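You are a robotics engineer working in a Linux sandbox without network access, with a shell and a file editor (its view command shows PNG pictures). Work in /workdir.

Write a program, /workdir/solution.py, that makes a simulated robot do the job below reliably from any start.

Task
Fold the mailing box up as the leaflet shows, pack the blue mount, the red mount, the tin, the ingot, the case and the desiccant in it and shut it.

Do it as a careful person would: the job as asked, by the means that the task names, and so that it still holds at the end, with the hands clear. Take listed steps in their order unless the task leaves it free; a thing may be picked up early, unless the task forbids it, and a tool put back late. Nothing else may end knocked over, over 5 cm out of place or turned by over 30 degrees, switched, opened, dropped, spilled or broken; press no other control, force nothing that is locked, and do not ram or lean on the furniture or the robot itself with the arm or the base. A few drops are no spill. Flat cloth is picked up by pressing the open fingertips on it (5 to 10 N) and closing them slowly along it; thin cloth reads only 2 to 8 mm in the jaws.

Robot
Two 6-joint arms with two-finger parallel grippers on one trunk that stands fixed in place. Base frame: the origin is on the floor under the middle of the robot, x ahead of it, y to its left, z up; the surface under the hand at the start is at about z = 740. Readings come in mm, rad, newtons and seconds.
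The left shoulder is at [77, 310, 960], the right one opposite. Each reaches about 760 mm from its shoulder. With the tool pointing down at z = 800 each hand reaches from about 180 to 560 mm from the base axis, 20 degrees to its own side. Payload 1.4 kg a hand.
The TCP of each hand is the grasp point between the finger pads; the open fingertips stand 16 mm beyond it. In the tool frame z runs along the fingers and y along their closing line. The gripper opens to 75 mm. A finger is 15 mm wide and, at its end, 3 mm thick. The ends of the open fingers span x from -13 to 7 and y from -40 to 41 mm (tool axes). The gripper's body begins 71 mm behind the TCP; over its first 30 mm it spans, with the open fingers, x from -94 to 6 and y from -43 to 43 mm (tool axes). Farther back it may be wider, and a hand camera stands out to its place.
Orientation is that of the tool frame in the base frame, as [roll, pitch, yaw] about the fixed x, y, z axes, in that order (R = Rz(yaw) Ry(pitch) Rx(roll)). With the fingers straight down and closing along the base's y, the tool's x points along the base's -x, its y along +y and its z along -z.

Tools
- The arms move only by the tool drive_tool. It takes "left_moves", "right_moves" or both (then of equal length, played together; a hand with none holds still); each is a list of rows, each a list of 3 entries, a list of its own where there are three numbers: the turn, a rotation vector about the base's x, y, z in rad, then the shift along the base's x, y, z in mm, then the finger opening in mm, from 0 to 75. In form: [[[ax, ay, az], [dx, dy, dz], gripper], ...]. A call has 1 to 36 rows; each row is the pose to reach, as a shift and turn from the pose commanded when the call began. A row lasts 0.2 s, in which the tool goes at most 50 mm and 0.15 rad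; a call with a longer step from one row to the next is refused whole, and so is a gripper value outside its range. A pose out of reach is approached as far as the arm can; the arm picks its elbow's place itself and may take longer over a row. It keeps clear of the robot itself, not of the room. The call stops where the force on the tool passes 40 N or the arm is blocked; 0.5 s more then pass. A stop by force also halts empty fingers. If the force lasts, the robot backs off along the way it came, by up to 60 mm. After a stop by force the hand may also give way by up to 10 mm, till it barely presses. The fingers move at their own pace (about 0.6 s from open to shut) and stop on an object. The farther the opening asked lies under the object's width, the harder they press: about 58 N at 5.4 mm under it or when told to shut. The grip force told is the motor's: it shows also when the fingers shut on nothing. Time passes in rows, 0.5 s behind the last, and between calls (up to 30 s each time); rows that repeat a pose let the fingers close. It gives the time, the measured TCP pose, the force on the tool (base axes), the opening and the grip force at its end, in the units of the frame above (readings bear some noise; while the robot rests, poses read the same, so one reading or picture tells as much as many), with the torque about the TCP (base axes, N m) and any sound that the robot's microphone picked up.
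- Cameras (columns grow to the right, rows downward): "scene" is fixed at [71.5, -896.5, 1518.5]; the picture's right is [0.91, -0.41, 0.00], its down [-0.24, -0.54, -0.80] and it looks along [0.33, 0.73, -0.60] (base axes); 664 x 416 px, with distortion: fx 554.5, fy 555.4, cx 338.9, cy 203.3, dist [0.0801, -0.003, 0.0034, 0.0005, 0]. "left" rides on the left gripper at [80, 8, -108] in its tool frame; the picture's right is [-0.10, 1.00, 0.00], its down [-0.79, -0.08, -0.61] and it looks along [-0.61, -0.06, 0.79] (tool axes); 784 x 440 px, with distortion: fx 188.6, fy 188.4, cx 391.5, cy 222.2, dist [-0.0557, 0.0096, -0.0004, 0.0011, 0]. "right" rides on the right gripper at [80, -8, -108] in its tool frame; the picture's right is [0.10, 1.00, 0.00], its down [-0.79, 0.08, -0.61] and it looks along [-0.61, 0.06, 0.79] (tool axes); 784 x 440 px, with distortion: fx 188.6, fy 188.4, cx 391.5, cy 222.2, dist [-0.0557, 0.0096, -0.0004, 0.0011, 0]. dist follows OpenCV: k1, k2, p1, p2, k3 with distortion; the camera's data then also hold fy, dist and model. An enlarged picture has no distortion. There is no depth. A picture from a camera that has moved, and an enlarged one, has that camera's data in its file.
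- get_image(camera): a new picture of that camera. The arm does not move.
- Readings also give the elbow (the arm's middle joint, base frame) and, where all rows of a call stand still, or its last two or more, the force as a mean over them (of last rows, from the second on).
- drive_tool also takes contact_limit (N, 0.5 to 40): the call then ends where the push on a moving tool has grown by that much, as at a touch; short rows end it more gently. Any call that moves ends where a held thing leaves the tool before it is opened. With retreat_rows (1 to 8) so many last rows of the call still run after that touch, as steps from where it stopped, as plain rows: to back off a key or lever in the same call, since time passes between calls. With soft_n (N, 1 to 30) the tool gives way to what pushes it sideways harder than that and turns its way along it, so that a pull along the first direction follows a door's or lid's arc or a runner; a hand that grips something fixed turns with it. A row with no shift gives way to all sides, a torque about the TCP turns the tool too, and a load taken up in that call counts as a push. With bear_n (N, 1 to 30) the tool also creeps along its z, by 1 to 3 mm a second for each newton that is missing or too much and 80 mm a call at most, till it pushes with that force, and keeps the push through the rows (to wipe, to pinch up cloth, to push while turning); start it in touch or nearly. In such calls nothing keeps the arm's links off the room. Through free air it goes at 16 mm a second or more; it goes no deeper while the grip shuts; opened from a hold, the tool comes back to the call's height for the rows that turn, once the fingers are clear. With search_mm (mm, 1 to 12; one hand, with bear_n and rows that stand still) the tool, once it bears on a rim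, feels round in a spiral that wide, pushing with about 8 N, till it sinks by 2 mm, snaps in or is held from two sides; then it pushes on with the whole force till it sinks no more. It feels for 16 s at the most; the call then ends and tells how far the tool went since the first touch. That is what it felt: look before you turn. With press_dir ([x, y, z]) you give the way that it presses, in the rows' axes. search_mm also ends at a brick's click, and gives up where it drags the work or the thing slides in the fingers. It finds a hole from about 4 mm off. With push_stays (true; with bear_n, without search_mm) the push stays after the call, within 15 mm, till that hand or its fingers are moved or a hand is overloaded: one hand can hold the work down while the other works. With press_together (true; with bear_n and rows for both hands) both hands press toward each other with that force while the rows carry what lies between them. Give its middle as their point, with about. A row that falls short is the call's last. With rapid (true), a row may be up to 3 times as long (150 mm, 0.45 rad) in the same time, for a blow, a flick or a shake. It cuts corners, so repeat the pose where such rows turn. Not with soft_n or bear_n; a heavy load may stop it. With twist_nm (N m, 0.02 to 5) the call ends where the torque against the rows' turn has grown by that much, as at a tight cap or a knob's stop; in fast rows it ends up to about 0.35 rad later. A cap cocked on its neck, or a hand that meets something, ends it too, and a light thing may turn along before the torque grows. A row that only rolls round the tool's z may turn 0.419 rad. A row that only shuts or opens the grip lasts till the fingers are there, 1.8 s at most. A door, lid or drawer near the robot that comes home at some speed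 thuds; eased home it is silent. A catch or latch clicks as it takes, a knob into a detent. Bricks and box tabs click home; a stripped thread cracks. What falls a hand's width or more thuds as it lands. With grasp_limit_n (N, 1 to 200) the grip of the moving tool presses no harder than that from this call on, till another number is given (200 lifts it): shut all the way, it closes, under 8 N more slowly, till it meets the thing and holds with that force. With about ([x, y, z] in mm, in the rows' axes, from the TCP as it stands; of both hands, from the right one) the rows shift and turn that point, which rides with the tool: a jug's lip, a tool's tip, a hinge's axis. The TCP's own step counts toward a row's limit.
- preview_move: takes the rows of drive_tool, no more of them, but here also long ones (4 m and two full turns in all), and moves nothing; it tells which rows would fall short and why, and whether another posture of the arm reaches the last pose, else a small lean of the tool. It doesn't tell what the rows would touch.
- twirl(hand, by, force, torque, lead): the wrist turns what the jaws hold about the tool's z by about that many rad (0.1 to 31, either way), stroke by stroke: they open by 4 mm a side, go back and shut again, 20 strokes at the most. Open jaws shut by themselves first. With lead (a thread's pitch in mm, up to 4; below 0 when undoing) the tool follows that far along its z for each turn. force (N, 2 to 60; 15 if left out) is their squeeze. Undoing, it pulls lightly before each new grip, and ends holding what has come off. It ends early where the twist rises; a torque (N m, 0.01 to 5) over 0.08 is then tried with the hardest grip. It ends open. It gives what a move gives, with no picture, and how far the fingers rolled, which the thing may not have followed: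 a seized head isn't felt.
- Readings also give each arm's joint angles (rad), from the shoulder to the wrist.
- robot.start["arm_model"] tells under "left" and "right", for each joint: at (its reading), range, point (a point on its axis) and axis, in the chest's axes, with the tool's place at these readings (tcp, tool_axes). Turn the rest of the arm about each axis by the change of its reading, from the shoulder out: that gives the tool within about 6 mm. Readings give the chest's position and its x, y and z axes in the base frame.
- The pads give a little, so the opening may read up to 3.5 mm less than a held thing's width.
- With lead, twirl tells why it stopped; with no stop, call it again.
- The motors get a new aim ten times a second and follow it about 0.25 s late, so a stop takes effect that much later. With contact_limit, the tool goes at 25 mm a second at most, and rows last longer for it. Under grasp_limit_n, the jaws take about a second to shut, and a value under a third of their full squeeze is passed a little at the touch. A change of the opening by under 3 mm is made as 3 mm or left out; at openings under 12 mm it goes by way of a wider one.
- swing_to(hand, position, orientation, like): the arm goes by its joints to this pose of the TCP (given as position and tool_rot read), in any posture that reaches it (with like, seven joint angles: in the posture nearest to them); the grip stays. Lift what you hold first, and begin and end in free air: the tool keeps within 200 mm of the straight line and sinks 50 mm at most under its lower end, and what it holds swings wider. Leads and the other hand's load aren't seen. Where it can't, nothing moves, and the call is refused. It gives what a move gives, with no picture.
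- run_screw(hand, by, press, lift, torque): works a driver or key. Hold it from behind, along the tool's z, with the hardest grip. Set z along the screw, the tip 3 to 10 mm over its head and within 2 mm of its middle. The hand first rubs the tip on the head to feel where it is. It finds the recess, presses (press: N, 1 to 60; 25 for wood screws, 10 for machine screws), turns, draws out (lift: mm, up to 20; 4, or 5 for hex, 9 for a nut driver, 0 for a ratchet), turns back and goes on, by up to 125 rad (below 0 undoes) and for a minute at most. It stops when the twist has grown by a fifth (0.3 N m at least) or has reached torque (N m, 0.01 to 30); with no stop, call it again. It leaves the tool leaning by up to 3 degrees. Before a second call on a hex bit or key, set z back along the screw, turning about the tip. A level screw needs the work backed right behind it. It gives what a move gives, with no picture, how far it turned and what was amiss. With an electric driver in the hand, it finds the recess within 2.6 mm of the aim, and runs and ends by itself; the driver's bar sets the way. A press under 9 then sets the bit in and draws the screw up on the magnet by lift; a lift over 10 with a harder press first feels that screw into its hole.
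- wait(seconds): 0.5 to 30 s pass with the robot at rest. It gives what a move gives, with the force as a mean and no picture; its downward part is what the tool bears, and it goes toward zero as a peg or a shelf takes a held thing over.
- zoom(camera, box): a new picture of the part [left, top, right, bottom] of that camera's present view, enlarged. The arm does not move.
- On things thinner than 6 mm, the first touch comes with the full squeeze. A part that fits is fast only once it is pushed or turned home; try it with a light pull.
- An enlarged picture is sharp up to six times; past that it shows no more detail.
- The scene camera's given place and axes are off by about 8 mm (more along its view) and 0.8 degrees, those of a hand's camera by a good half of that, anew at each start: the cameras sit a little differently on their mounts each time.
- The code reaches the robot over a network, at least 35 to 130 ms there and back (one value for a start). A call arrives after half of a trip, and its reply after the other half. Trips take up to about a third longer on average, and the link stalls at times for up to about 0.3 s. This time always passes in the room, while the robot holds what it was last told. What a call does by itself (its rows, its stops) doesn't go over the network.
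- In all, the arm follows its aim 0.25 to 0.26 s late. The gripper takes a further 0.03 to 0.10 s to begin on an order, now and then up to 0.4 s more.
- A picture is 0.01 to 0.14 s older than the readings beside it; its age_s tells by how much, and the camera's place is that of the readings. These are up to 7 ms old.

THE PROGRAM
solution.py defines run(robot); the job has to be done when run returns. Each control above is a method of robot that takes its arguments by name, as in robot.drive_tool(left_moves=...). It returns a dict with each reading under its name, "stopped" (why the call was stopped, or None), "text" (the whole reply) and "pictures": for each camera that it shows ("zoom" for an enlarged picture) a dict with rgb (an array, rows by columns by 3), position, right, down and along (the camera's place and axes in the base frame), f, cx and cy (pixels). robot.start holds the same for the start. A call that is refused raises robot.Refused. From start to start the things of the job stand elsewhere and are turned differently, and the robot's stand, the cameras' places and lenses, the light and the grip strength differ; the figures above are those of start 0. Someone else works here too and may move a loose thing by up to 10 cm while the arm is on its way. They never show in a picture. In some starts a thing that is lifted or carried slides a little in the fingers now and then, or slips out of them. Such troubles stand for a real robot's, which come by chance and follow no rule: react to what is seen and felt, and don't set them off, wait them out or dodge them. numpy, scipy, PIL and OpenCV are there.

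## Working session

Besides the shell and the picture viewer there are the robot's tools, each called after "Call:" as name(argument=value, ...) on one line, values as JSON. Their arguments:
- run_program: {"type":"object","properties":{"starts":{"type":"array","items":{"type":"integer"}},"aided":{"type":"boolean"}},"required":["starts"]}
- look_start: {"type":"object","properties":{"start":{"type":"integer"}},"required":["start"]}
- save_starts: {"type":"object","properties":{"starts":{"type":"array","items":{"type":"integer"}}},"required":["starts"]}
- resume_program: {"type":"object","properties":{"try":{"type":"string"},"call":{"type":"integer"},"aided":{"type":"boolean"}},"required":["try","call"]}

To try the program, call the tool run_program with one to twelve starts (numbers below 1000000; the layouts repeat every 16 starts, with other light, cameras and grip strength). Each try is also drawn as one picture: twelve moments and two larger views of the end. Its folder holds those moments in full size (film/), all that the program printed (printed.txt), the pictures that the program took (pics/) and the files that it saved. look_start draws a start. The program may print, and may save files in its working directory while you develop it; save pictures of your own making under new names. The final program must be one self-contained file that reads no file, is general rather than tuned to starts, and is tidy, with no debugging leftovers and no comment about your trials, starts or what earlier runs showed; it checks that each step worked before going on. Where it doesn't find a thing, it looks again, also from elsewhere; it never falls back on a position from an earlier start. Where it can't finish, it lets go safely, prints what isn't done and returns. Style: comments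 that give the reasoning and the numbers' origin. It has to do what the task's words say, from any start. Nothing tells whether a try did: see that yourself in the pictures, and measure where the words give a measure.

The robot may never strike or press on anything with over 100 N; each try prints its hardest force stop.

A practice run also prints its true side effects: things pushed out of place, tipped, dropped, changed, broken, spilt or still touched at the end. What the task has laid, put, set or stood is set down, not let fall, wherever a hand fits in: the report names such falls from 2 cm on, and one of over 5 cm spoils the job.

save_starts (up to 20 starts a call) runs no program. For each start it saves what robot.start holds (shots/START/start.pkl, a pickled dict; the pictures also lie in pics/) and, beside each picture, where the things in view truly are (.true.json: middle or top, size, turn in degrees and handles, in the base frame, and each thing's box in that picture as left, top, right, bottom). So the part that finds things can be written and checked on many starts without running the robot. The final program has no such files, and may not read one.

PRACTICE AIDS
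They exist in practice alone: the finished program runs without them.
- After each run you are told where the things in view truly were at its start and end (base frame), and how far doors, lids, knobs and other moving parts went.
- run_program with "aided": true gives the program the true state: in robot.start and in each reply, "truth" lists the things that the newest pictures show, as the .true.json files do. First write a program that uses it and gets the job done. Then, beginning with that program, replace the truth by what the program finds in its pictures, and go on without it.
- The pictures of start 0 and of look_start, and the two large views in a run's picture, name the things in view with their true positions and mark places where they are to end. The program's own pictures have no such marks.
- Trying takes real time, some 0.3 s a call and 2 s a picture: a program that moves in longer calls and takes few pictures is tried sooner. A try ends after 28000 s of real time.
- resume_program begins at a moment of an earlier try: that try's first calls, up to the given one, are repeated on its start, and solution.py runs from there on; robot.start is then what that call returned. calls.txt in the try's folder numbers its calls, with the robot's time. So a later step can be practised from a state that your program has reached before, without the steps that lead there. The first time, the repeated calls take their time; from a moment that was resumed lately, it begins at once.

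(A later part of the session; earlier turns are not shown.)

Call:
run_program(starts=[220,221,222,223,224,225,226,227,228,229,230,231], aided=true)

```text
start 220: the program ran to its end; ended at 1533 s after 879 calls; force stops 0; side effects: none; picture: runs/107_start220/film.png
truly, at the start (base frame, mm): mailing box middle [432.0, 135.0, 741.0], turned 17.0 degrees; blue mount middle [581.0, -169.0, 749.0], turned 29.0 degrees; mailing box inside top [431.0, 137.0, 743.0], turned 17.0 degrees; red mount middle [322.0, -202.0, 749.0], turned 149.0 degrees; tin middle [419.0, -319.0, 750.0], turned -147.0 degrees; ingot middle [485.0, -208.0, 748.0], turned 170.0 degrees; case middle [534.0, -319.0, 749.0], turned 172.0 degrees; desiccant middle [457.0, -111.0, 751.0], turned -152.0 degrees; mailing box left side middle [316.0, 101.0, 741.0], turned to 0.0 degrees (shut 90.0, open 0.0); mailing box left front ear middle [348.0, -7.0, 741.0], turned to -0.0 degrees (shut 90.0, open 0.0); mailing box left back ear middle [285.0, 207.0, 741.0], turned to 0.0 degrees (shut 90.0, open 0.0); mailing box front wall middle [463.0, 29.0, 741.0], turned to -0.0 degrees (shut 90.0, open 0.0); mailing box wall top middle [471.0, 3.0, 741.0], turned to -0.0 degrees (shut 90.0, open 0.0); mailing box inner wall middle [479.0, -23.0, 741.0], turned to 0.0 degrees (shut 90.0, open 0.0); mailing box back wall middle [400.0, 242.0, 741.0], turned to -0.0 degrees (shut 90.0, open 0.0); mailing box left lid wing middle [263.0, 314.0, 741.0], turned to 0.0 degrees (shut 90.0, open 0.0)
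truly, at the end (base frame, mm): mailing box inside top [420.0, 53.0, 743.0], turned 1.0 degrees; mailing box back wall middle [418.0, 139.0, 766.0], turned to 87.5 degrees (shut 90.0, open 0.0); mailing box right side middle [516.0, 54.0, 766.0], turned to 89.6 degrees (shut 90.0, open 0.0); mailing box lid middle [419.0, 59.0, 786.0], turned to 94.8 degrees (shut 90.0, open 0.0); leaflet middle [751.0, 132.0, 873.0], turned -83.0 degrees; mailing box wall top middle [422.0, -32.0, 790.0], turned to 81.5 degrees (shut 90.0, open 0.0); mailing box left lid wing middle [327.0, 54.0, 767.0], turned to 88.4 degrees (shut 90.0, open 0.0); mailing box left side middle [323.0, 50.0, 766.0], turned to 89.7 degrees (shut 90.0, open 0.0); mailing box front wall middle [422.0, -35.0, 766.0], turned to 89.5 degrees (shut 90.0, open 0.0)
truly, parts that move: mailing box left side turns from 90 (shut) to 0 (open) degrees: 0 at the start, 0 to 144.5 on the way, 89.7 at the end; mailing box left front ear turns from 90 (shut) to 0 (open) degrees: -0 at the start, -18.9 to 145.5 on the way, 89.6 at the end; mailing box left back ear turns from 90 (shut) to 0 (open) degrees: 0 at the start, -19.2 to 143.9 on the way, 89.4 at the end; mailing box front wall turns from 90 (shut) to 0 (open) degrees: -0 at the start, -1.3 to 91 on the way, 89.5 at the end; mailing box wall top turns from 90 (shut) to 0 (open) degrees: -0 at the start, -0.1 to 98.3 on the way, 81.5 at the end; mailing box inner wall turns from 90 (shut) to 0 (open) degrees: 0 at the start, 0 to 109.6 on the way, 97.6 at the end; mailing box back wall turns from 90 (shut) to 0 (open) degrees: -0 at the start, -1.9 to 90.5 on the way, 87.5 at the end; mailing box left lid wing turns from 90 (shut) to 0 (open) degrees: 0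 at the start, 0 to 152.8 on the way, 88.4 at the end

start 221: the program ran to its end; ended at 1467 s after 822 calls; force stops 0; side effects: none; picture: runs/107_start221/film.png
truly, at the start (base frame, mm): mailing box middle [478.0, 179.0, 741.0], turned 16.0 degrees; blue mount middle [655.0, -156.0, 749.0], turned -60.0 degrees; mailing box inside top [477.0, 181.0, 743.0], turned 16.0 degrees; red mount middle [410.0, -144.0, 749.0], turned 35.0 degrees; tin middle [513.0, -129.0, 750.0], turned 108.0 degrees; ingot middle [414.0, -56.0, 748.0], turned 98.0 degrees; case middle [416.0, -244.0, 749.0], turned -131.0 degrees; desiccant middle [560.0, -54.0, 751.0], turned -179.0 degrees; mailing box left side middle [362.0, 145.0, 741.0], turned to 0.0 degrees (shut 90.0, open 0.0); mailing box left front ear middle [394.0, 37.0, 741.0], turned to -0.0 degrees (shut 90.0, open 0.0); mailing box left back ear middle [331.0, 251.0, 741.0], turned to 0.0 degrees (shut 90.0, open 0.0); mailing box front wall middle [509.0, 73.0, 741.0], turned to -0.0 degrees (shut 90.0, open 0.0); mailing box back wall middle [446.0, 286.0, 741.0], turned to -0.0 degrees (shut 90.0, open 0.0); mailing box wall top middle [517.0, 47.0, 741.0], turned to -0.0 degrees (shut 90.0, open 0.0); mailing box left lid wing middle [310.0, 359.0, 741.0], turned to 0.0 degrees (shut 90.0, open 0.0); mailing box inner wall middle [524.0, 21.0, 741.0], turned to 0.0 degrees (shut 90.0, open 0.0)
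truly, at the end (base frame, mm): mailing box inside top [409.0, 48.0, 743.0], turned 1.0 degrees; mailing box back wall middle [409.0, 133.0, 766.0], turned to 87.5 degrees (shut 90.0, open 0.0); mailing box right side middle [506.0, 47.0, 766.0], turned to 89.5 degrees (shut 90.0, open 0.0); mailing box lid middle [409.0, 53.0, 787.0], turned to 94.4 degrees (shut 90.0, open 0.0); leaflet middle [785.0, 248.0, 873.0], turned -91.0 degrees; mailing box wall top middle [410.0, -38.0, 790.0], turned to 83.2 degrees (shut 90.0, open 0.0); mailing box left lid wing middle [317.0, 50.0, 768.0], turned to 87.9 degrees (shut 90.0, open 0.0); mailing box left side middle [313.0, 45.0, 766.0], turned to 90.1 degrees (shut 90.0, open 0.0); mailing box front wall middle [410.0, -41.0, 766.0], turned to 89.4 degrees (shut 90.0, open 0.0); mailing box inner wall middle [410.0, -34.0, 767.0], turned to 96.0 degrees (shut 90.0, open 0.0)
truly, parts that move: mailing box left side turns from 90 (shut) to 0 (open) degrees: 0 at the start, 0 to 145.3 on the way, 90.1 at the end; mailing box left front ear turns from 90 (shut) to 0 (open) degrees: -0 at the start, -21 to 145.9 on the way, 89.6 at the end; mailing box left back ear turns from 90 (shut) to 0 (open) degrees: 0 at the start, -21.4 to 144 on the way, 89.4 at the end; mailing box front wall turns from 90 (shut) to 0 (open) degrees: -0 at the start, -1 to 91 on the way, 89.4 at the end; mailing box back wall turns from 90 (shut) to 0 (open) degrees: -0 at the start, -1.9 to 90.5 on the way, 87.5 at the end; mailing box wall top turns from 90 (shut) to 0 (open) degrees: -0 at the start, -0.1 to 97.9 on the way, 83.2 at the end; mailing box left lid wing turns from 90 (shut) to 0 (open) degrees: 0 at the start, 0 to 151.3 on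 the way, 87.9 at the end; mailing box inner wall turns from 90 (shut) to 0 (open) degrees: 0 at the start, 0 to 109.6 on the way, 96 at the end

start 222: the program ran to its end; ended at 1534 s after 879 calls; force stops 0; side effects: none; picture: runs/107_start222/film.png
truly, at the start (base frame, mm): mailing box middle [496.0, 235.0, 741.0], turned -31.0 degrees; blue mount middle [510.0, -25.0, 749.0], turned -134.0 degrees; mailing box inside top [496.0, 236.0, 743.0], turned -31.0 degrees; red mount middle [560.0, -333.0, 749.0], turned 117.0 degrees; tin middle [453.0, -270.0, 750.0], turned -53.0 degrees; ingot middle [656.0, -184.0, 748.0], turned 14.0 degrees; case middle [621.0, -110.0, 749.0], turned 127.0 degrees; desiccant middle [366.0, -188.0, 751.0], turned 14.0 degrees; mailing box inner wall middle [412.0, 93.0, 741.0], turned to 0.0 degrees (shut 90.0, open 0.0); mailing box wall top middle [425.0, 116.0, 741.0], turned to -0.0 degrees (shut 90.0, open 0.0); mailing box left front ear middle [335.0, 199.0, 741.0], turned to -0.0 degrees (shut 90.0, open 0.0); mailing box front wall middle [439.0, 139.0, 741.0], turned to -0.0 degrees (shut 90.0, open 0.0); mailing box left side middle [392.0, 296.0, 741.0], turned to 0.0 degrees (shut 90.0, open 0.0); mailing box right front ear middle [542.0, 77.0, 741.0], turned to -0.0 degrees (shut 90.0, open 0.0); mailing box right side middle [600.0, 173.0, 741.0], turned to 0.0 degrees (shut 90.0, open 0.0); mailing box left back ear middle [448.0, 391.0, 741.0], turned to 0.0 degrees (shut 90.0, open 0.0)
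truly, at the end (base frame, mm): mailing box middle [405.0, 44.0, 741.0], turned 1.0 degrees; mailing box inside top [405.0, 45.0, 743.0], turned 1.0 degrees; desiccant middle [357.0, 11.0, 754.0], turned 22.0 degrees; mailing box right back ear middle [474.0, 128.0, 766.0], turned to 89.7 degrees (shut 90.0, open 0.0); mailing box back wall middle [404.0, 131.0, 766.0], turned to 87.5 degrees (shut 90.0, open 0.0); mailing box left back ear middle [335.0, 126.0, 766.0], turned to 89.4 degrees (shut 90.0, open 0.0); mailing box right lid wing middle [498.0, 50.0, 768.0], turned to 88.6 degrees (shut 90.0, open 0.0); mailing box right side middle [502.0, 45.0, 766.0], turned to 89.5 degrees (shut 90.0, open 0.0); mailing box lid middle [405.0, 51.0, 787.0], turned to 94.3 degrees (shut 90.0, open 0.0); mailing box wall top middle [407.0, -40.0, 790.0], turned to 80.3 degrees (shut 90.0, open 0.0); mailing box left front ear middle [339.0, -41.0, 766.0], turned to 89.6 degrees (shut 90.0, open 0.0); mailing box left lid wing middle [313.0, 47.0, 768.0], turned to 87.9 degrees (shut 90.0, open 0.0); mailing box front wall middle [407.0, -43.0, 766.0], turned to 89.5 degrees (shut 90.0, open 0.0); mailing box left side middle [309.0, 42.0, 766.0], turned to 89.5 degrees (shut 90.0, open 0.0); mailing box inner wall middle [407.0, -36.0, 767.0], turned to 98.8 degrees (shut 90.0, open 0.0); mailing box right front ear middle [474.0, -39.0, 766.0], turned to 89.6 degrees (shut 90.0, open 0.0)
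truly, parts that move: mailing box inner wall turns from 90 (shut) to 0 (open) degrees: 0 at the start, 0 to 110.7 on the way, 98.8 at the end; mailing box wall top turns from 90 (shut) to 0 (open) degrees: -0 at the start, -0.1 to 97.8 on the way, 80.3 at the end; mailing box left front ear turns from 90 (shut) to 0 (open) degrees: -0 at the start, -19.8 to 145 on the way, 89.6 at the end; mailing box front wall turns from 90 (shut) to 0 (open) degrees: -0 at the start, -1.2 to 91 on the way, 89.5 at the end; mailing box left side turns from 90 (shut) to 0 (open) degrees: 0 at the start, 0 to 144.9 on the way, 89.5 at the end; mailing box right front ear turns from 90 (shut) to 0 (open) degrees: -0 at the start, -25.7 to 145.8 on the way, 89.6 at the end; mailing box right side turns from 90 (shut) to 0 (open) degrees: 0 at the start, 0 to 147.1 on the way, 89.5 at the end; mailing box left back ear turns from 90 (shut) to 0 (open) degrees: 0 at the start, -20.1 to 143.2 on the way, 89.4 at the end

start 223: the program ran to its end; ended at 1601 s after 926 calls; force stops 0; side effects: none; picture: runs/107_start223/film.png
truly, at the start (base frame, mm): mailing box middle [448.0, 135.0, 741.0], turned -10.0 degrees; blue mount middle [648.0, -8.0, 749.0], turned -154.0 degrees; mailing box inside top [449.0, 137.0, 743.0], turned -10.0 degrees; red mount middle [436.0, -128.0, 749.0], turned 71.0 degrees; tin middle [666.0, -188.0, 750.0], turned 111.0 degrees; ingot middle [323.0, -84.0, 748.0], turned 136.0 degrees; case middle [514.0, -100.0, 749.0], turned 23.0 degrees; desiccant middle [395.0, -225.0, 751.0], turned -125.0 degrees; mailing box left side middle [329.0, 155.0, 741.0], turned to 0.0 degrees (shut 90.0, open 0.0); mailing box left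 front ear middle [311.0, 44.0, 741.0], turned to -0.0 degrees (shut 90.0, open 0.0); mailing box front wall middle [430.0, 26.0, 741.0], turned to -0.0 degrees (shut 90.0, open 0.0); mailing box wall top middle [425.0, -1.0, 741.0], turned to -0.0 degrees (shut 90.0, open 0.0); mailing box left back ear middle [348.0, 264.0, 741.0], turned to 0.0 degrees (shut 90.0, open 0.0); mailing box inner wall middle [421.0, -28.0, 741.0], turned to 0.0 degrees (shut 90.0, open 0.0); mailing box back wall middle [467.0, 244.0, 741.0], turned to -0.0 degrees (shut 90.0, open 0.0); mailing box right side middle [567.0, 115.0, 741.0], turned to 0.0 degrees (shut 90.0, open 0.0)
truly, at the end (base frame, mm): mailing box middle [401.0, 46.0, 741.0], turned 2.0 degrees; mailing box inside top [401.0, 48.0, 743.0], turned 2.0 degrees; mailing box right back ear middle [468.0, 131.0, 766.0], turned to 89.8 degrees (shut 90.0, open 0.0); mailing box back wall middle [399.0, 133.0, 766.0], turned to 87.5 degrees (shut 90.0, open 0.0); mailing box left back ear middle [330.0, 127.0, 765.0], turned to 89.5 degrees (shut 90.0, open 0.0); leaflet middle [767.0, 342.0, 873.0], turned -97.0 degrees; mailing box right side middle [498.0, 48.0, 766.0], turned to 89.5 degrees (shut 90.0, open 0.0); mailing box lid middle [401.0, 53.0, 787.0], turned to 94.2 degrees (shut 90.0, open 0.0); mailing box wall top middle [403.0, -38.0, 790.0], turned to 80.3 degrees (shut 90.0, open 0.0); mailing box left front ear middle [336.0, -39.0, 765.0], turned to 89.6 degrees (shut 90.0, open 0.0); mailing box left lid wing middle [309.0, 48.0, 768.0], turned to 89.9 degrees (shut 90.0, open 0.0); mailing box front wall middle [403.0, -41.0, 766.0], turned to 89.5 degrees (shut 90.0, open 0.0); mailing box left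 side middle [305.0, 43.0, 766.0], turned to 90.8 degrees (shut 90.0, open 0.0); mailing box inner wall middle [403.0, -34.0, 767.0], turned to 98.7 degrees (shut 90.0, open 0.0)
truly, parts that move: mailing box left side turns from 90 (shut) to 0 (open) degrees: 0 at the start, -0.1 to 146.2 on the way, 90.8 at the end; mailing box left front ear turns from 90 (shut) to 0 (open) degrees: -0 at the start, -23.3 to 145.5 on the way, 89.6 at the end; mailing box front wall turns from 90 (shut) to 0 (open) degrees: -0 at the start, -1.3 to 90.8 on the way, 89.5 at the end; mailing box wall top turns from 90 (shut) to 0 (open) degrees: -0 at the start, -0.1 to 97.7 on the way, 80.3 at the end; mailing box left back ear turns from 90 (shut) to 0 (open) degrees: 0 at the start, -23.6 to 143.8 on the way, 89.5 at the end; mailing box inner wall turns from 90 (shut) to 0 (open) degrees: 0 at the start, 0 to 110.7 on the way, 98.7 at the end; mailing box back wall turns from 90 (shut) to 0 (open) degrees: -0 at the start, -2 to 90.5 on the way, 87.5 at the end; mailing box right side turns from 90 (shut) to 0 (open) degrees: 0 at the start, 0 to 147.2 on the way, 89.5 at the end

start 224: the program ran to its end; ended at 1520 s after 871 calls; force stops 0; side effects: none; picture: runs/107_start224/film.png
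truly, at the start (base frame, mm): mailing box middle [472.0, 135.0, 741.0], turned -4.0 degrees; blue mount middle [483.0, -168.0, 749.0], turned -172.0 degrees; mailing box inside top [472.0, 136.0, 743.0], turned -4.0 degrees; red mount middle [461.0, -232.0, 749.0], turned -87.0 degrees; tin middle [357.0, -108.0, 750.0], turned 60.0 degrees; ingot middle [621.0, -52.0, 748.0], turned 140.0 degrees; case middle [346.0, -244.0, 749.0], turned -65.0 degrees; desiccant middle [504.0, -103.0, 751.0], turned 147.0 degrees; mailing box left side middle [352.0, 143.0, 741.0], turned to 0.0 degrees (shut 90.0, open 0.0); mailing box left front ear middle [345.0, 30.0, 741.0], turned to -0.0 degrees (shut 90.0, open 0.0); mailing box left back ear middle [359.0, 253.0, 741.0], turned to 0.0 degrees (shut 90.0, open 0.0); mailing box front wall middle [465.0, 24.0, 741.0], turned to -0.0 degrees (shut 90.0, open 0.0); mailing box wall top middle [463.0, -3.0, 741.0], turned to -0.0 degrees (shut 90.0, open 0.0); mailing box inner wall middle [461.0, -30.0, 741.0], turned to 0.0 degrees (shut 90.0, open 0.0); mailing box back wall middle [479.0, 245.0, 741.0], turned to -0.0 degrees (shut 90.0, open 0.0); mailing box left lid wing middle [376.0, 361.0, 741.0], turned to 0.0 degrees (shut 90.0, open 0.0)
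truly, at the end (base frame, mm): mailing box inside top [402.0, 49.0, 743.0], turned 1.0 degrees; mailing box back wall middle [401.0, 135.0, 766.0], turned to 87.6 degrees (shut 90.0, open 0.0); mailing box right side middle [499.0, 49.0, 766.0], turned to 89.5 degrees (shut 90.0, open 0.0); mailing box lid middle [402.0, 54.0, 787.0], turned to 94.1 degrees (shut 90.0, open 0.0); mailing box wall top middle [404.0, -36.0, 790.0], turned to 81.1 degrees (shut 90.0, open 0.0); mailing box left lid wing middle [310.0, 50.0, 768.0], turned to 88.6 degrees (shut 90.0, open 0.0); leaflet middle [788.0, 120.0, 873.0], turned -84.0 degrees; mailing box front wall middle [404.0, -40.0, 766.0], turned to 89.5 degrees (shut 90.0, open 0.0); mailing box left side middle [306.0, 45.0, 766.0], turned to 90.6 degrees (shut 90.0, open 0.0); mailing box inner wall middle [404.0, -33.0, 767.0], turned to 98.1 degrees (shut 90.0, open 0.0)
truly, parts that move: mailing box left side turns from 90 (shut) to 0 (open) degrees: 0 at the start, 0 to 145.9 on the way, 90.6 at the end; mailing box left front ear turns from 90 (shut) to 0 (open) degrees: -0 at the start, -22.6 to 146 on the way, 89.6 at the end; mailing box left back ear turns from 90 (shut) to 0 (open) degrees: 0 at the start, -23 to 143.9 on the way, 89.5 at the end; mailing box front wall turns from 90 (shut) to 0 (open) degrees: -0 at the start, -0.9 to 90.8 on the way, 89.5 at the end; mailing box wall top turns from 90 (shut) to 0 (open) degrees: -0 at the start, -0.1 to 98.4 on the way, 81.1 at the end; mailing box inner wall turns from 90 (shut) to 0 (open) degrees: 0 at the start, 0 to 109.3 on the way, 98.1 at the end; mailing box back wall turns from 90 (shut) to 0 (open) degrees: -0 at the start, -2 to 90.5 on the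 way, 87.6 at the end; mailing box left lid wing turns from 90 (shut) to 0 (open) degrees: 0 at the start, 0 to 151.4 on the way, 88.6 at the end

start 225: the program ran to its end; ended at 1392 s after 787 calls; force stops 0; side effects: none; picture: runs/107_start225/film.png
truly, at the start (base frame, mm): mailing box middle [362.0, 145.0, 741.0], turned 48.0 degrees; blue mount middle [217.0, -164.0, 749.0], turned -102.0 degrees; mailing box inside top [361.0, 146.0, 743.0], turned 48.0 degrees; red mount middle [294.0, -301.0, 749.0], turned 141.0 degrees; tin middle [303.0, -103.0, 750.0], turned -49.0 degrees; ingot middle [486.0, -218.0, 748.0], turned 88.0 degrees; case middle [384.0, -219.0, 749.0], turned -167.0 degrees; desiccant middle [413.0, -160.0, 751.0], turned -86.0 degrees; mailing box left side middle [282.0, 55.0, 741.0], turned to 0.0 degrees (shut 90.0, open 0.0); mailing box left front ear middle [366.0, -19.0, 741.0], turned to -0.0 degrees (shut 90.0, open 0.0); mailing box left back ear middle [200.0, 128.0, 741.0], turned to 0.0 degrees (shut 90.0, open 0.0); mailing box front wall middle [445.0, 72.0, 741.0], turned to -0.0 degrees (shut 90.0, open 0.0); mailing box back wall middle [279.0, 219.0, 741.0], turned to -0.0 degrees (shut 90.0, open 0.0); mailing box wall top middle [465.0, 54.0, 741.0], turned to -0.0 degrees (shut 90.0, open 0.0); mailing box inner wall middle [485.0, 36.0, 741.0], turned to -0.0 degrees (shut 90.0, open 0.0); mailing box left lid wing middle [124.0, 208.0, 741.0], turned to 0.0 degrees (shut 90.0, open 0.0)
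truly, at the end (base frame, mm): mailing box inside top [403.0, 49.0, 743.0], turned 1.0 degrees; mailing box back wall middle [400.0, 135.0, 766.0], turned to 87.4 degrees (shut 90.0, open 0.0); leaflet middle [671.0, 166.0, 873.0], turned -85.0 degrees; mailing box right side middle [499.0, 50.0, 766.0], turned to 89.5 degrees (shut 90.0, open 0.0); mailing box lid middle [402.0, 55.0, 787.0], turned to 94.0 degrees (shut 90.0, open 0.0); mailing box wall top middle [405.0, -36.0, 790.0], turned to 81.0 degrees (shut 90.0, open 0.0); mailing box left lid wing middle [310.0, 50.0, 769.0], turned to 87.8 degrees (shut 90.0, open 0.0); mailing box left side middle [306.0, 45.0, 766.0], turned to 89.6 degrees (shut 90.0, open 0.0); mailing box front wall middle [405.0, -39.0, 766.0], turned to 89.5 degrees (shut 90.0, open 0.0); mailing box inner wall middle [405.0, -32.0, 767.0], turned to 98.1 degrees (shut 90.0, open 0.0)
truly, parts that move: mailing box left side turns from 90 (shut) to 0 (open) degrees: 0 at the start, 0 to 144.8 on the way, 89.6 at the end; mailing box left front ear turns from 90 (shut) to 0 (open) degrees: -0 at the start, -19.7 to 146.6 on the way, 89.6 at the end; mailing box left back ear turns from 90 (shut) to 0 (open) degrees: 0 at the start, -20 to 143.8 on the way, 89.4 at the end; mailing box front wall turns from 90 (shut) to 0 (open) degrees: -0 at the start, -1.5 to 90.8 on the way, 89.5 at the end; mailing box back wall turns from 90 (shut) to 0 (open) degrees: -0 at the start, -1.9 to 90.5 on the way, 87.4 at the end; mailing box wall top turns from 90 (shut) to 0 (open) degrees: -0 at the start, -0.1 to 98.2 on the way, 81 at the end; mailing box inner wall turns from 90 (shut) to 0 (open) degrees: -0 at the start, -0 to 107.4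 on the way, 98.1 at the end; mailing box left lid wing turns from 90 (shut) to 0 (open) degrees: 0 at the start, 0 to 150.3 on the way, 87.8 at the end

start 226: the program ran to its end; ended at 1488 s after 857 calls; force stops 1, the hardest at 40 N; side effects: none; picture: runs/107_start226/film.png
truly, at the start (base frame, mm): mailing box middle [363.0, 121.0, 741.0], turned -15.0 degrees; blue mount middle [325.0, -118.0, 749.0], turned 123.0 degrees; mailing box inside top [364.0, 123.0, 743.0], turned -15.0 degrees; red mount middle [447.0, -154.0, 749.0], turned -4.0 degrees; tin middle [226.0, -216.0, 750.0], turned -33.0 degrees; ingot middle [425.0, -288.0, 748.0], turned 118.0 degrees; case middle [521.0, -114.0, 749.0], turned 45.0 degrees; desiccant middle [522.0, -42.0, 751.0], turned 105.0 degrees; mailing box front wall middle [334.0, 14.0, 741.0], turned to -0.0 degrees (shut 90.0, open 0.0); mailing box wall top middle [327.0, -12.0, 741.0], turned to -0.0 degrees (shut 90.0, open 0.0); mailing box left side middle [247.0, 153.0, 741.0], turned to 0.0 degrees (shut 90.0, open 0.0); mailing box left front ear middle [217.0, 44.0, 741.0], turned to -0.0 degrees (shut 90.0, open 0.0); mailing box inner wall middle [320.0, -38.0, 741.0], turned to 0.0 degrees (shut 90.0, open 0.0); mailing box right side middle [480.0, 89.0, 741.0], turned to 0.0 degrees (shut 90.0, open 0.0); mailing box right front ear middle [450.0, -19.0, 741.0], turned to -0.0 degrees (shut 90.0, open 0.0); mailing box back wall middle [392.0, 228.0, 741.0], turned to -0.0 degrees (shut 90.0, open 0.0)
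truly, at the end (base frame, mm): mailing box middle [396.0, 54.0, 741.0], turned 2.0 degrees; mailing box inside top [396.0, 56.0, 743.0], turned 2.0 degrees; mailing box right back ear middle [463.0, 140.0, 766.0], turned to 89.4 degrees (shut 90.0, open 0.0); mailing box back wall middle [393.0, 141.0, 766.0], turned to 87.6 degrees (shut 90.0, open 0.0); mailing box left back ear middle [324.0, 135.0, 765.0], turned to 89.4 degrees (shut 90.0, open 0.0); mailing box right lid wing middle [488.0, 61.0, 768.0], turned to 88.8 degrees (shut 90.0, open 0.0); mailing box right side middle [492.0, 57.0, 766.0], turned to 89.6 degrees (shut 90.0, open 0.0); leaflet middle [755.0, 220.0, 873.0], turned -91.0 degrees; mailing box lid middle [396.0, 61.0, 786.0], turned to 94.5 degrees (shut 90.0, open 0.0); mailing box wall top middle [399.0, -30.0, 790.0], turned to 79.4 degrees (shut 90.0, open 0.0); mailing box left front ear middle [331.0, -32.0, 766.0], turned to 89.6 degrees (shut 90.0, open 0.0); mailing box left lid wing middle [303.0, 55.0, 768.0], turned to 88.2 degrees (shut 90.0, open 0.0); mailing box left side middle [299.0, 51.0, 766.0], turned to 89.9 degrees (shut 90.0, open 0.0); mailing box front wall middle [399.0, -33.0, 766.0], turned to 89.5 degrees (shut 90.0, open 0.0); mailing box inner wall middle [398.0, -26.0, 767.0], turned to 99.6 degrees (shut 90.0, open 0.0); mailing box right front ear middle [466.0, -27.0, 766.0], turned to 89.6 degrees (shut 90.0, open 0.0)
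truly, parts that move: mailing box front wall turns from 90 (shut) to 0 (open) degrees: -0 at the start, -1 to 91.8 on the way, 89.5 at the end; mailing box wall top turns from 90 (shut) to 0 (open) degrees: -0 at the start, -0.1 to 94.4 on the way, 79.4 at the end; mailing box left side turns from 90 (shut) to 0 (open) degrees: 0 at the start, 0 to 145.3 on the way, 89.9 at the end; mailing box left front ear turns from 90 (shut) to 0 (open) degrees: -0 at the start, -20.9 to 145.5 on the way, 89.6 at the end; mailing box inner wall turns from 90 (shut) to 0 (open) degrees: 0 at the start, 0 to 109.5 on the way, 99.6 at the end; mailing box right side turns from 90 (shut) to 0 (open) degrees: 0 at the start, 0 to 139.3 on the way, 89.6 at the end; mailing box right front ear turns from 90 (shut) to 0 (open) degrees: -0 at the start, -9.9 to 145.2 on the way, 89.6 at the end; mailing box back wall turns from 90 (shut) to 0 (open) degrees: -0 at the start, -2 to 90.5 on the way, 87.6 at the end

start 227: the program ran to its end; ended at 1457 s after 838 calls; force stops 0; side effects: none; picture: runs/107_start227/film.png
truly, at the start (base frame, mm): mailing box middle [440.0, 158.0, 741.0], turned 25.0 degrees; blue mount middle [504.0, -249.0, 749.0], turned -175.0 degrees; mailing box inside top [439.0, 159.0, 743.0], turned 25.0 degrees; red mount middle [374.0, -230.0, 749.0], turned 161.0 degrees; tin middle [355.0, -140.0, 750.0], turned -3.0 degrees; ingot middle [619.0, -74.0, 748.0], turned -90.0 degrees; case middle [486.0, -177.0, 749.0], turned 17.0 degrees; desiccant middle [719.0, -162.0, 751.0], turned 105.0 degrees; mailing box left side middle [330.0, 108.0, 741.0], turned to 0.0 degrees (shut 90.0, open 0.0); mailing box left back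 ear middle [284.0, 208.0, 741.0], turned to 0.0 degrees (shut 90.0, open 0.0); mailing box left front ear middle [377.0, 6.0, 741.0], turned to -0.0 degrees (shut 90.0, open 0.0); mailing box back wall middle [393.0, 259.0, 741.0], turned to -0.0 degrees (shut 90.0, open 0.0); mailing box front wall middle [486.0, 57.0, 741.0], turned to -0.0 degrees (shut 90.0, open 0.0); mailing box wall top middle [497.0, 32.0, 741.0], turned to -0.0 degrees (shut 90.0, open 0.0); mailing box left lid wing middle [248.0, 312.0, 741.0], turned to 0.0 degrees (shut 90.0, open 0.0); mailing box inner wall middle [508.0, 8.0, 741.0], turned to -0.0 degrees (shut 90.0, open 0.0)
truly, at the end (base frame, mm): mailing box inside top [395.0, 53.0, 743.0], turned 1.0 degrees; mailing box back wall middle [393.0, 139.0, 766.0], turned to 87.5 degrees (shut 90.0, open 0.0); mailing box right side middle [491.0, 53.0, 766.0], turned to 89.5 degrees (shut 90.0, open 0.0); leaflet middle [760.0, 231.0, 873.0], turned -81.0 degrees; mailing box lid middle [395.0, 58.0, 787.0], turned to 94.3 degrees (shut 90.0, open 0.0); mailing box wall top middle [397.0, -32.0, 790.0], turned to 80.6 degrees (shut 90.0, open 0.0); mailing box left lid wing middle [302.0, 54.0, 768.0], turned to 88.3 degrees (shut 90.0, open 0.0); mailing box left side middle [298.0, 49.0, 766.0], turned to 89.8 degrees (shut 90.0, open 0.0); mailing box front wall middle [397.0, -36.0, 766.0], turned to 89.5 degrees (shut 90.0, open 0.0); mailing box inner wall middle [396.0, -29.0, 767.0], turned to 98.4 degrees (shut 90.0, open 0.0)
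truly, parts that move: mailing box left side turns from 90 (shut) to 0 (open) degrees: 0 at the start, -0.1 to 145.8 on the way, 89.8 at the end; mailing box left back ear turns from 90 (shut) to 0 (open) degrees: 0 at the start, -22.8 to 143.9 on the way, 89.4 at the end; mailing box left front ear turns from 90 (shut) to 0 (open) degrees: -0 at the start, -22.4 to 146.2 on the way, 89.6 at the end; mailing box back wall turns from 90 (shut) to 0 (open) degrees: -0 at the start, -1.9 to 90.5 on the way, 87.5 at the end; mailing box front wall turns from 90 (shut) to 0 (open) degrees: -0 at the start, -1.1 to 90.8 on the way, 89.5 at the end; mailing box wall top turns from 90 (shut) to 0 (open) degrees: -0 at the start, -0.1 to 97.4 on the way, 80.6 at the end; mailing box left lid wing turns from 90 (shut) to 0 (open) degrees: 0 at the start, 0 to 152.6 on the way, 88.3 at the end; mailing box inner wall turns from 90 (shut) to 0 (open) degrees: -0 at the start, -0 to 108.7 on the way, 98.4 at the end

start 228: the program ran to its end; ended at 1665 s after 946 calls; force stops 1, the hardest at 40 N; side effects: none; picture: runs/107_start228/film.png
truly, at the start (base frame, mm): mailing box middle [419.0, 184.0, 741.0], turned -2.0 degrees; blue mount middle [461.0, -146.0, 749.0], turned 166.0 degrees; mailing box inside top [419.0, 186.0, 743.0], turned -2.0 degrees; red mount middle [288.0, -197.0, 749.0], turned -21.0 degrees; tin middle [325.0, -74.0, 750.0], turned -45.0 degrees; ingot middle [354.0, -286.0, 748.0], turned 109.0 degrees; case middle [405.0, -58.0, 749.0], turned 0.0 degrees; desiccant middle [558.0, -107.0, 751.0], turned -88.0 degrees; mailing box left front ear middle [295.0, 76.0, 741.0], turned to -0.0 degrees (shut 90.0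, open 0.0); mailing box left side middle [299.0, 189.0, 741.0], turned to 0.0 degrees (shut 90.0, open 0.0); mailing box wall top middle [415.0, 46.0, 741.0], turned to -0.0 degrees (shut 90.0, open 0.0); mailing box inner wall middle [414.0, 20.0, 741.0], turned to 0.0 degrees (shut 90.0, open 0.0); mailing box front wall middle [415.0, 74.0, 741.0], turned to -0.0 degrees (shut 90.0, open 0.0); mailing box left back ear middle [303.0, 299.0, 741.0], turned to 0.0 degrees (shut 90.0, open 0.0); mailing box right front ear middle [536.0, 68.0, 741.0], turned to -0.0 degrees (shut 90.0, open 0.0); mailing box back wall middle [423.0, 295.0, 741.0], turned to -0.0 degrees (shut 90.0, open 0.0)
truly, at the end (base frame, mm): mailing box middle [406.0, 58.0, 741.0], turned 2.0 degrees; blue mount middle [456.0, 99.0, 752.0], turned -178.0 degrees; mailing box inside top [406.0, 60.0, 743.0], turned 2.0 degrees; tin middle [347.0, 95.0, 753.0], turned -123.0 degrees; mailing box right back ear middle [474.0, 143.0, 766.0], turned to 89.6 degrees (shut 90.0, open 0.0); mailing box back wall middle [404.0, 146.0, 766.0], turned to 87.5 degrees (shut 90.0, open 0.0); mailing box left back ear middle [335.0, 139.0, 765.0], turned to 89.4 degrees (shut 90.0, open 0.0); mailing box right lid wing middle [499.0, 65.0, 767.0], turned to 88.5 degrees (shut 90.0, open 0.0); mailing box right side middle [503.0, 60.0, 766.0], turned to 89.7 degrees (shut 90.0, open 0.0); mailing box lid middle [406.0, 65.0, 786.0], turned to 94.8 degrees (shut 90.0, open 0.0); leaflet middle [783.0, 190.0, 873.0], turned -96.0 degrees; mailing box wall top middle [409.0, -26.0, 790.0], turned to 80.5 degrees (shut 90.0, open 0.0); mailing box left lid wing middle [314.0, 60.0, 767.0], turned to 87.9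 degrees (shut 90.0, open 0.0); mailing box left front ear middle [342.0, -27.0, 765.0], turned to 89.6 degrees (shut 90.0, open 0.0); mailing box left side middle [310.0, 55.0, 766.0], turned to 90.2 degrees (shut 90.0, open 0.0); mailing box front wall middle [409.0, -29.0, 766.0], turned to 89.5 degrees (shut 90.0, open 0.0)
truly, parts that move: mailing box left front ear turns from 90 (shut) to 0 (open) degrees: -0 at the start, -20 to 145.8 on the way, 89.6 at the end; mailing box left side turns from 90 (shut) to 0 (open) degrees: 0 at the start, 0 to 144.9 on the way, 90.2 at the end; mailing box wall top turns from 90 (shut) to 0 (open) degrees: -0 at the start, -0.1 to 98 on the way, 80.5 at the end; mailing box inner wall turns from 90 (shut) to 0 (open) degrees: 0 at the start, 0 to 110.7 on the way, 98.6 at the end; mailing box front wall turns from 90 (shut) to 0 (open) degrees: -0 at the start, -1.3 to 90.9 on the way, 89.5 at the end; mailing box left back ear turns from 90 (shut) to 0 (open) degrees: 0 at the start, -20.3 to 143.7 on the way, 89.4 at the end; mailing box right front ear turns from 90 (shut) to 0 (open) degrees: -0 at the start, -24.7 to 145.9 on the way, 89.6 at the end; mailing box back wall turns from 90 (shut) to 0 (open) degrees: -0 at the start, -2 to 90.5 on the way, 87.5 at the end

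start 229: the program ran to its end; ended at 1543 s after 885 calls; force stops 1, the hardest at 40 N; side effects: none; picture: runs/107_start229/film.png
truly, at the start (base frame, mm): mailing box middle [380.0, 240.0, 741.0], turned 16.0 degrees; blue mount middle [249.0, -110.0, 749.0], turned -25.0 degrees; mailing box inside top [380.0, 241.0, 743.0], turned 16.0 degrees; red mount middle [432.0, -36.0, 749.0], turned -152.0 degrees; tin middle [564.0, -172.0, 750.0], turned -179.0 degrees; ingot middle [459.0, -114.0, 748.0], turned -18.0 degrees; case middle [341.0, -162.0, 749.0], turned 111.0 degrees; desiccant middle [568.0, 26.0, 751.0], turned 45.0 degrees; mailing box left front ear middle [296.0, 98.0, 741.0], turned to -0.0 degrees (shut 90.0, open 0.0); mailing box left side middle [264.0, 206.0, 741.0], turned to 0.0 degrees (shut 90.0, open 0.0); mailing box front wall middle [411.0, 133.0, 741.0], turned to -0.0 degrees (shut 90.0, open 0.0); mailing box wall top middle [419.0, 107.0, 741.0], turned to -0.0 degrees (shut 90.0, open 0.0); mailing box inner wall middle [426.0, 81.0, 741.0], turned to 0.0 degrees (shut 90.0, open 0.0); mailing box left back ear middle [234.0, 312.0, 741.0], turned to 0.0 degrees (shut 90.0, open 0.0); mailing box back wall middle [349.0, 346.0, 741.0], turned to -0.0 degrees (shut 90.0, open 0.0); mailing box right front ear middle [527.0, 165.0, 741.0], turned to -0.0 degrees (shut 90.0, open 0.0)
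truly, at the end (base frame, mm): mailing box middle [395.0, 52.0, 741.0], turned 1.0 degrees; mailing box inside top [395.0, 53.0, 743.0], turned 1.0 degrees; red mount middle [394.0, 90.0, 752.0], turned -34.0 degrees; tin middle [338.0, 88.0, 753.0], turned -43.0 degrees; case middle [400.0, 23.0, 752.0], turned 90.0 degrees; mailing box right back ear middle [463.0, 136.0, 766.0], turned to 89.7 degrees (shut 90.0, open 0.0); mailing box back wall middle [393.0, 139.0, 766.0], turned to 87.5 degrees (shut 90.0, open 0.0); leaflet middle [721.0, 319.0, 873.0], turned -74.0 degrees; mailing box left back ear middle [324.0, 133.0, 766.0], turned to 89.4 degrees (shut 90.0, open 0.0); mailing box right lid wing middle [488.0, 58.0, 768.0], turned to 88.0 degrees (shut 90.0, open 0.0); mailing box right side middle [492.0, 54.0, 766.0], turned to 89.5 degrees (shut 90.0, open 0.0); mailing box lid middle [395.0, 59.0, 787.0], turned to 94.3 degrees (shut 90.0, open 0.0); mailing box wall top middle [397.0, -32.0, 790.0], turned to 80.7 degrees (shut 90.0, open 0.0); mailing box left front ear middle [330.0, -33.0, 766.0], turned to 89.6 degrees (shut 90.0, open 0.0); mailing box left lid wing middle [302.0, 54.0, 768.0], turned to 87.8 degrees (shut 90.0, open 0.0); mailing box front wall middle [397.0, -35.0, 766.0], turned to 89.5 degrees (shut 90.0, open 0.0)
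truly, parts that move: mailing box left front ear turns from 90 (shut) to 0 (open) degrees: -0 at the start, -18 to 145.7 on the way, 89.6 at the end; mailing box left side turns from 90 (shut) to 0 (open) degrees: 0 at the start, 0 to 142.5 on the way, 89.8 at the end; mailing box front wall turns from 90 (shut) to 0 (open) degrees: -0 at the start, -1.2 to 91.3 on the way, 89.5 at the end; mailing box wall top turns from 90 (shut) to 0 (open) degrees: -0 at the start, -0.1 to 98.2 on the way, 80.7 at the end; mailing box inner wall turns from 90 (shut) to 0 (open) degrees: 0 at the start, 0 to 108.7 on the way, 98.3 at the end; mailing box left back ear turns from 90 (shut) to 0 (open) degrees: 0 at the start, -17.9 to 142.9 on the way, 89.4 at the end; mailing box back wall turns from 90 (shut) to 0 (open) degrees: -0 at the start, -2.1 to 90.5 on the way, 87.5 at the end; mailing box right front ear turns from 90 (shut) to 0 (open) degrees: -0 at the start, -25.4 to 146.3 on the way, 89.6 at the end

start 230: the program ran to its end; ended at 1564 s after 881 calls; force stops 1, the hardest at 40 N; side effects: none; picture: runs/107_start230/film.png
truly, at the start (base frame, mm): mailing box middle [342.0, 243.0, 741.0], turned -33.0 degrees; blue mount middle [241.0, -19.0, 749.0], turned -110.0 degrees; mailing box inside top [342.0, 244.0, 743.0], turned -33.0 degrees; red mount middle [312.0, -42.0, 749.0], turned 84.0 degrees; tin middle [237.0, -99.0, 750.0], turned 5.0 degrees; ingot middle [394.0, 32.0, 748.0], turned 66.0 degrees; case middle [579.0, -141.0, 749.0], turned 2.0 degrees; desiccant middle [353.0, -104.0, 751.0], turned 85.0 degrees; mailing box front wall middle [281.0, 150.0, 741.0], turned to -0.0 degrees (shut 90.0, open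 0.0); mailing box wall top middle [266.0, 127.0, 741.0], turned to -0.0 degrees (shut 90.0, open 0.0); mailing box inner wall middle [252.0, 104.0, 741.0], turned to -0.0 degrees (shut 90.0, open 0.0); mailing box right front ear middle [382.0, 83.0, 741.0], turned to 0.0 degrees (shut 90.0, open 0.0); mailing box left front ear middle [179.0, 214.0, 741.0], turned to -0.0 degrees (shut 90.0, open 0.0); mailing box right side middle [443.0, 177.0, 741.0], turned to 0.0 degrees (shut 90.0, open 0.0); mailing box left side middle [240.0, 308.0, 741.0], turned to -0.0 degrees (shut 90.0, open 0.0); mailing box back wall middle [402.0, 335.0, 741.0], turned to 0.0 degrees (shut 90.0, open 0.0)
truly, at the end (base frame, mm): mailing box middle [404.0, 49.0, 741.0], turned 1.0 degrees; mailing box inside top [404.0, 51.0, 743.0], turned 1.0 degrees; mailing box right back ear middle [473.0, 134.0, 766.0], turned to 89.5 degrees (shut 90.0, open 0.0); mailing box back wall middle [403.0, 137.0, 766.0], turned to 87.5 degrees (shut 90.0, open 0.0); leaflet middle [709.0, 405.0, 873.0], turned -98.0 degrees; mailing box left back ear middle [333.0, 131.0, 766.0], turned to 89.4 degrees (shut 90.0, open 0.0); mailing box right lid wing middle [497.0, 55.0, 768.0], turned to 88.7 degrees (shut 90.0, open 0.0); mailing box right side middle [501.0, 51.0, 766.0], turned to 89.5 degrees (shut 90.0, open 0.0); mailing box lid middle [404.0, 56.0, 787.0], turned to 94.3 degrees (shut 90.0, open 0.0); mailing box wall top middle [406.0, -35.0, 790.0], turned to 81.1 degrees (shut 90.0, open 0.0); mailing box left front ear middle [338.0, -36.0, 766.0], turned to 89.6 degrees (shut 90.0, open 0.0); mailing box left lid wing middle [312.0, 52.0, 768.0], turned to 88.4 degrees (shut 90.0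, open 0.0); mailing box front wall middle [406.0, -38.0, 766.0], turned to 89.5 degrees (shut 90.0, open 0.0); mailing box left side middle [308.0, 47.0, 766.0], turned to 89.6 degrees (shut 90.0, open 0.0); mailing box inner wall middle [405.0, -31.0, 767.0], turned to 97.9 degrees (shut 90.0, open 0.0); mailing box right front ear middle [473.0, -33.0, 766.0], turned to 89.6 degrees (shut 90.0, open 0.0)
truly, parts that move: mailing box front wall turns from 90 (shut) to 0 (open) degrees: -0 at the start, -0.9 to 91.4 on the way, 89.5 at the end; mailing box wall top turns from 90 (shut) to 0 (open) degrees: -0 at the start, -0.1 to 98.2 on the way, 81.1 at the end; mailing box inner wall turns from 90 (shut) to 0 (open) degrees: -0 at the start, -0 to 109.1 on the way, 97.9 at the end; mailing box right front ear turns from 90 (shut) to 0 (open) degrees: 0 at the start, -27.6 to 145.9 on the way, 89.6 at the end; mailing box left front ear turns from 90 (shut) to 0 (open) degrees: -0 at the start, -13.2 to 145.8 on the way, 89.6 at the end; mailing box right side turns from 90 (shut) to 0 (open) degrees: 0 at the start, 0 to 147.6 on the way, 89.5 at the end; mailing box left side turns from 90 (shut) to 0 (open) degrees: -0 at the start, -0 to 142.4 on the way, 89.6 at the end; mailing box back wall turns from 90 (shut) to 0 (open) degrees: 0 at the start, -1.9 to 90.5 on the way, 87.5 at the end

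start 231: the program ran to its end; ended at 1666 s after 940 calls; force stops 1, the hardest at 40 N; side effects: none; picture: runs/107_start231/film.png
truly, at the start (base frame, mm): mailing box middle [468.0, 92.0, 741.0], turned -3.0 degrees; blue mount middle [373.0, -186.0, 749.0], turned -61.0 degrees; mailing box inside top [468.0, 94.0, 743.0], turned -3.0 degrees; red mount middle [502.0, -272.0, 749.0], turned -158.0 degrees; tin middle [481.0, -377.0, 750.0], turned 49.0 degrees; ingot middle [696.0, -197.0, 748.0], turned -62.0 degrees; case middle [607.0, -236.0, 749.0], turned 175.0 degrees; desiccant middle [401.0, -302.0, 751.0], turned 25.0 degrees; mailing box left front ear middle [342.0, -14.0, 741.0], turned to -0.0 degrees (shut 90.0, open 0.0); mailing box left side middle [348.0, 99.0, 741.0], turned to 0.0 degrees (shut 90.0, open 0.0); mailing box front wall middle [463.0, -18.0, 741.0], turned to -0.0 degrees (shut 90.0, open 0.0); mailing box wall top middle [461.0, -45.0, 741.0], turned to -0.0 degrees (shut 90.0, open 0.0); mailing box inner wall middle [460.0, -72.0, 741.0], turned to 0.0 degrees (shut 90.0, open 0.0); mailing box left back ear middle [354.0, 209.0, 741.0], turned to 0.0 degrees (shut 90.0, open 0.0); mailing box back wall middle [474.0, 203.0, 741.0], turned to -0.0 degrees (shut 90.0, open 0.0); mailing box right front ear middle [583.0, -26.0, 741.0], turned to -0.0 degrees (shut 90.0, open 0.0)
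truly, at the end (base frame, mm): mailing box middle [393.0, 51.0, 741.0], turned 2.0 degrees; mailing box right back ear middle [460.0, 136.0, 766.0], turned to 89.6 degrees (shut 90.0, open 0.0); mailing box back wall middle [390.0, 138.0, 766.0], turned to 87.5 degrees (shut 90.0, open 0.0); mailing box left back ear middle [321.0, 132.0, 765.0], turned to 89.4 degrees (shut 90.0, open 0.0); mailing box right lid wing middle [485.0, 58.0, 769.0], turned to 87.8 degrees (shut 90.0, open 0.0); mailing box right side middle [490.0, 54.0, 766.0], turned to 89.5 degrees (shut 90.0, open 0.0); mailing box lid middle [393.0, 58.0, 787.0], turned to 94.1 degrees (shut 90.0, open 0.0); mailing box wall top middle [395.0, -33.0, 790.0], turned to 80.9 degrees (shut 90.0, open 0.0); mailing box left lid wing middle [300.0, 53.0, 769.0], turned to 88.1 degrees (shut 90.0, open 0.0); mailing box left side middle [297.0, 48.0, 766.0], turned to 90.4 degrees (shut 90.0, open 0.0); mailing box front wall middle [395.0, -36.0, 766.0], turned to 89.5 degrees (shut 90.0, open 0.0); leaflet middle [776.0, 100.0, 873.0], turned -78.0 degrees
truly, parts that move: mailing box left front ear turns from 90 (shut) to 0 (open) degrees: -0 at the start, -21 to 145.7 on the way, 89.6 at the end; mailing box left side turns from 90 (shut) to 0 (open) degrees: 0 at the start, 0 to 143.7 on the way, 90.4 at the end; mailing box front wall turns from 90 (shut) to 0 (open) degrees: -0 at the start, -1.2 to 91.2 on the way, 89.5 at the end; mailing box wall top turns from 90 (shut) to 0 (open) degrees: -0 at the start, -0.1 to 98.3 on the way, 80.9 at the end; mailing box inner wall turns from 90 (shut) to 0 (open) degrees: 0 at the start, 0 to 108.3 on the way, 98.1 at the end; mailing box left back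 ear turns from 90 (shut) to 0 (open) degrees: 0 at the start, -21 to 145.6 on the way, 89.4 at the end; mailing box back wall turns from 90 (shut) to 0 (open) degrees: -0 at the start, -2.1 to 90.5 on the way, 87.5 at the end; mailing box right front ear turns from 90 (shut) to 0 (open) degrees: -0 at the start, -25.9 to 146.2 on the way, 89.6 at the end
```

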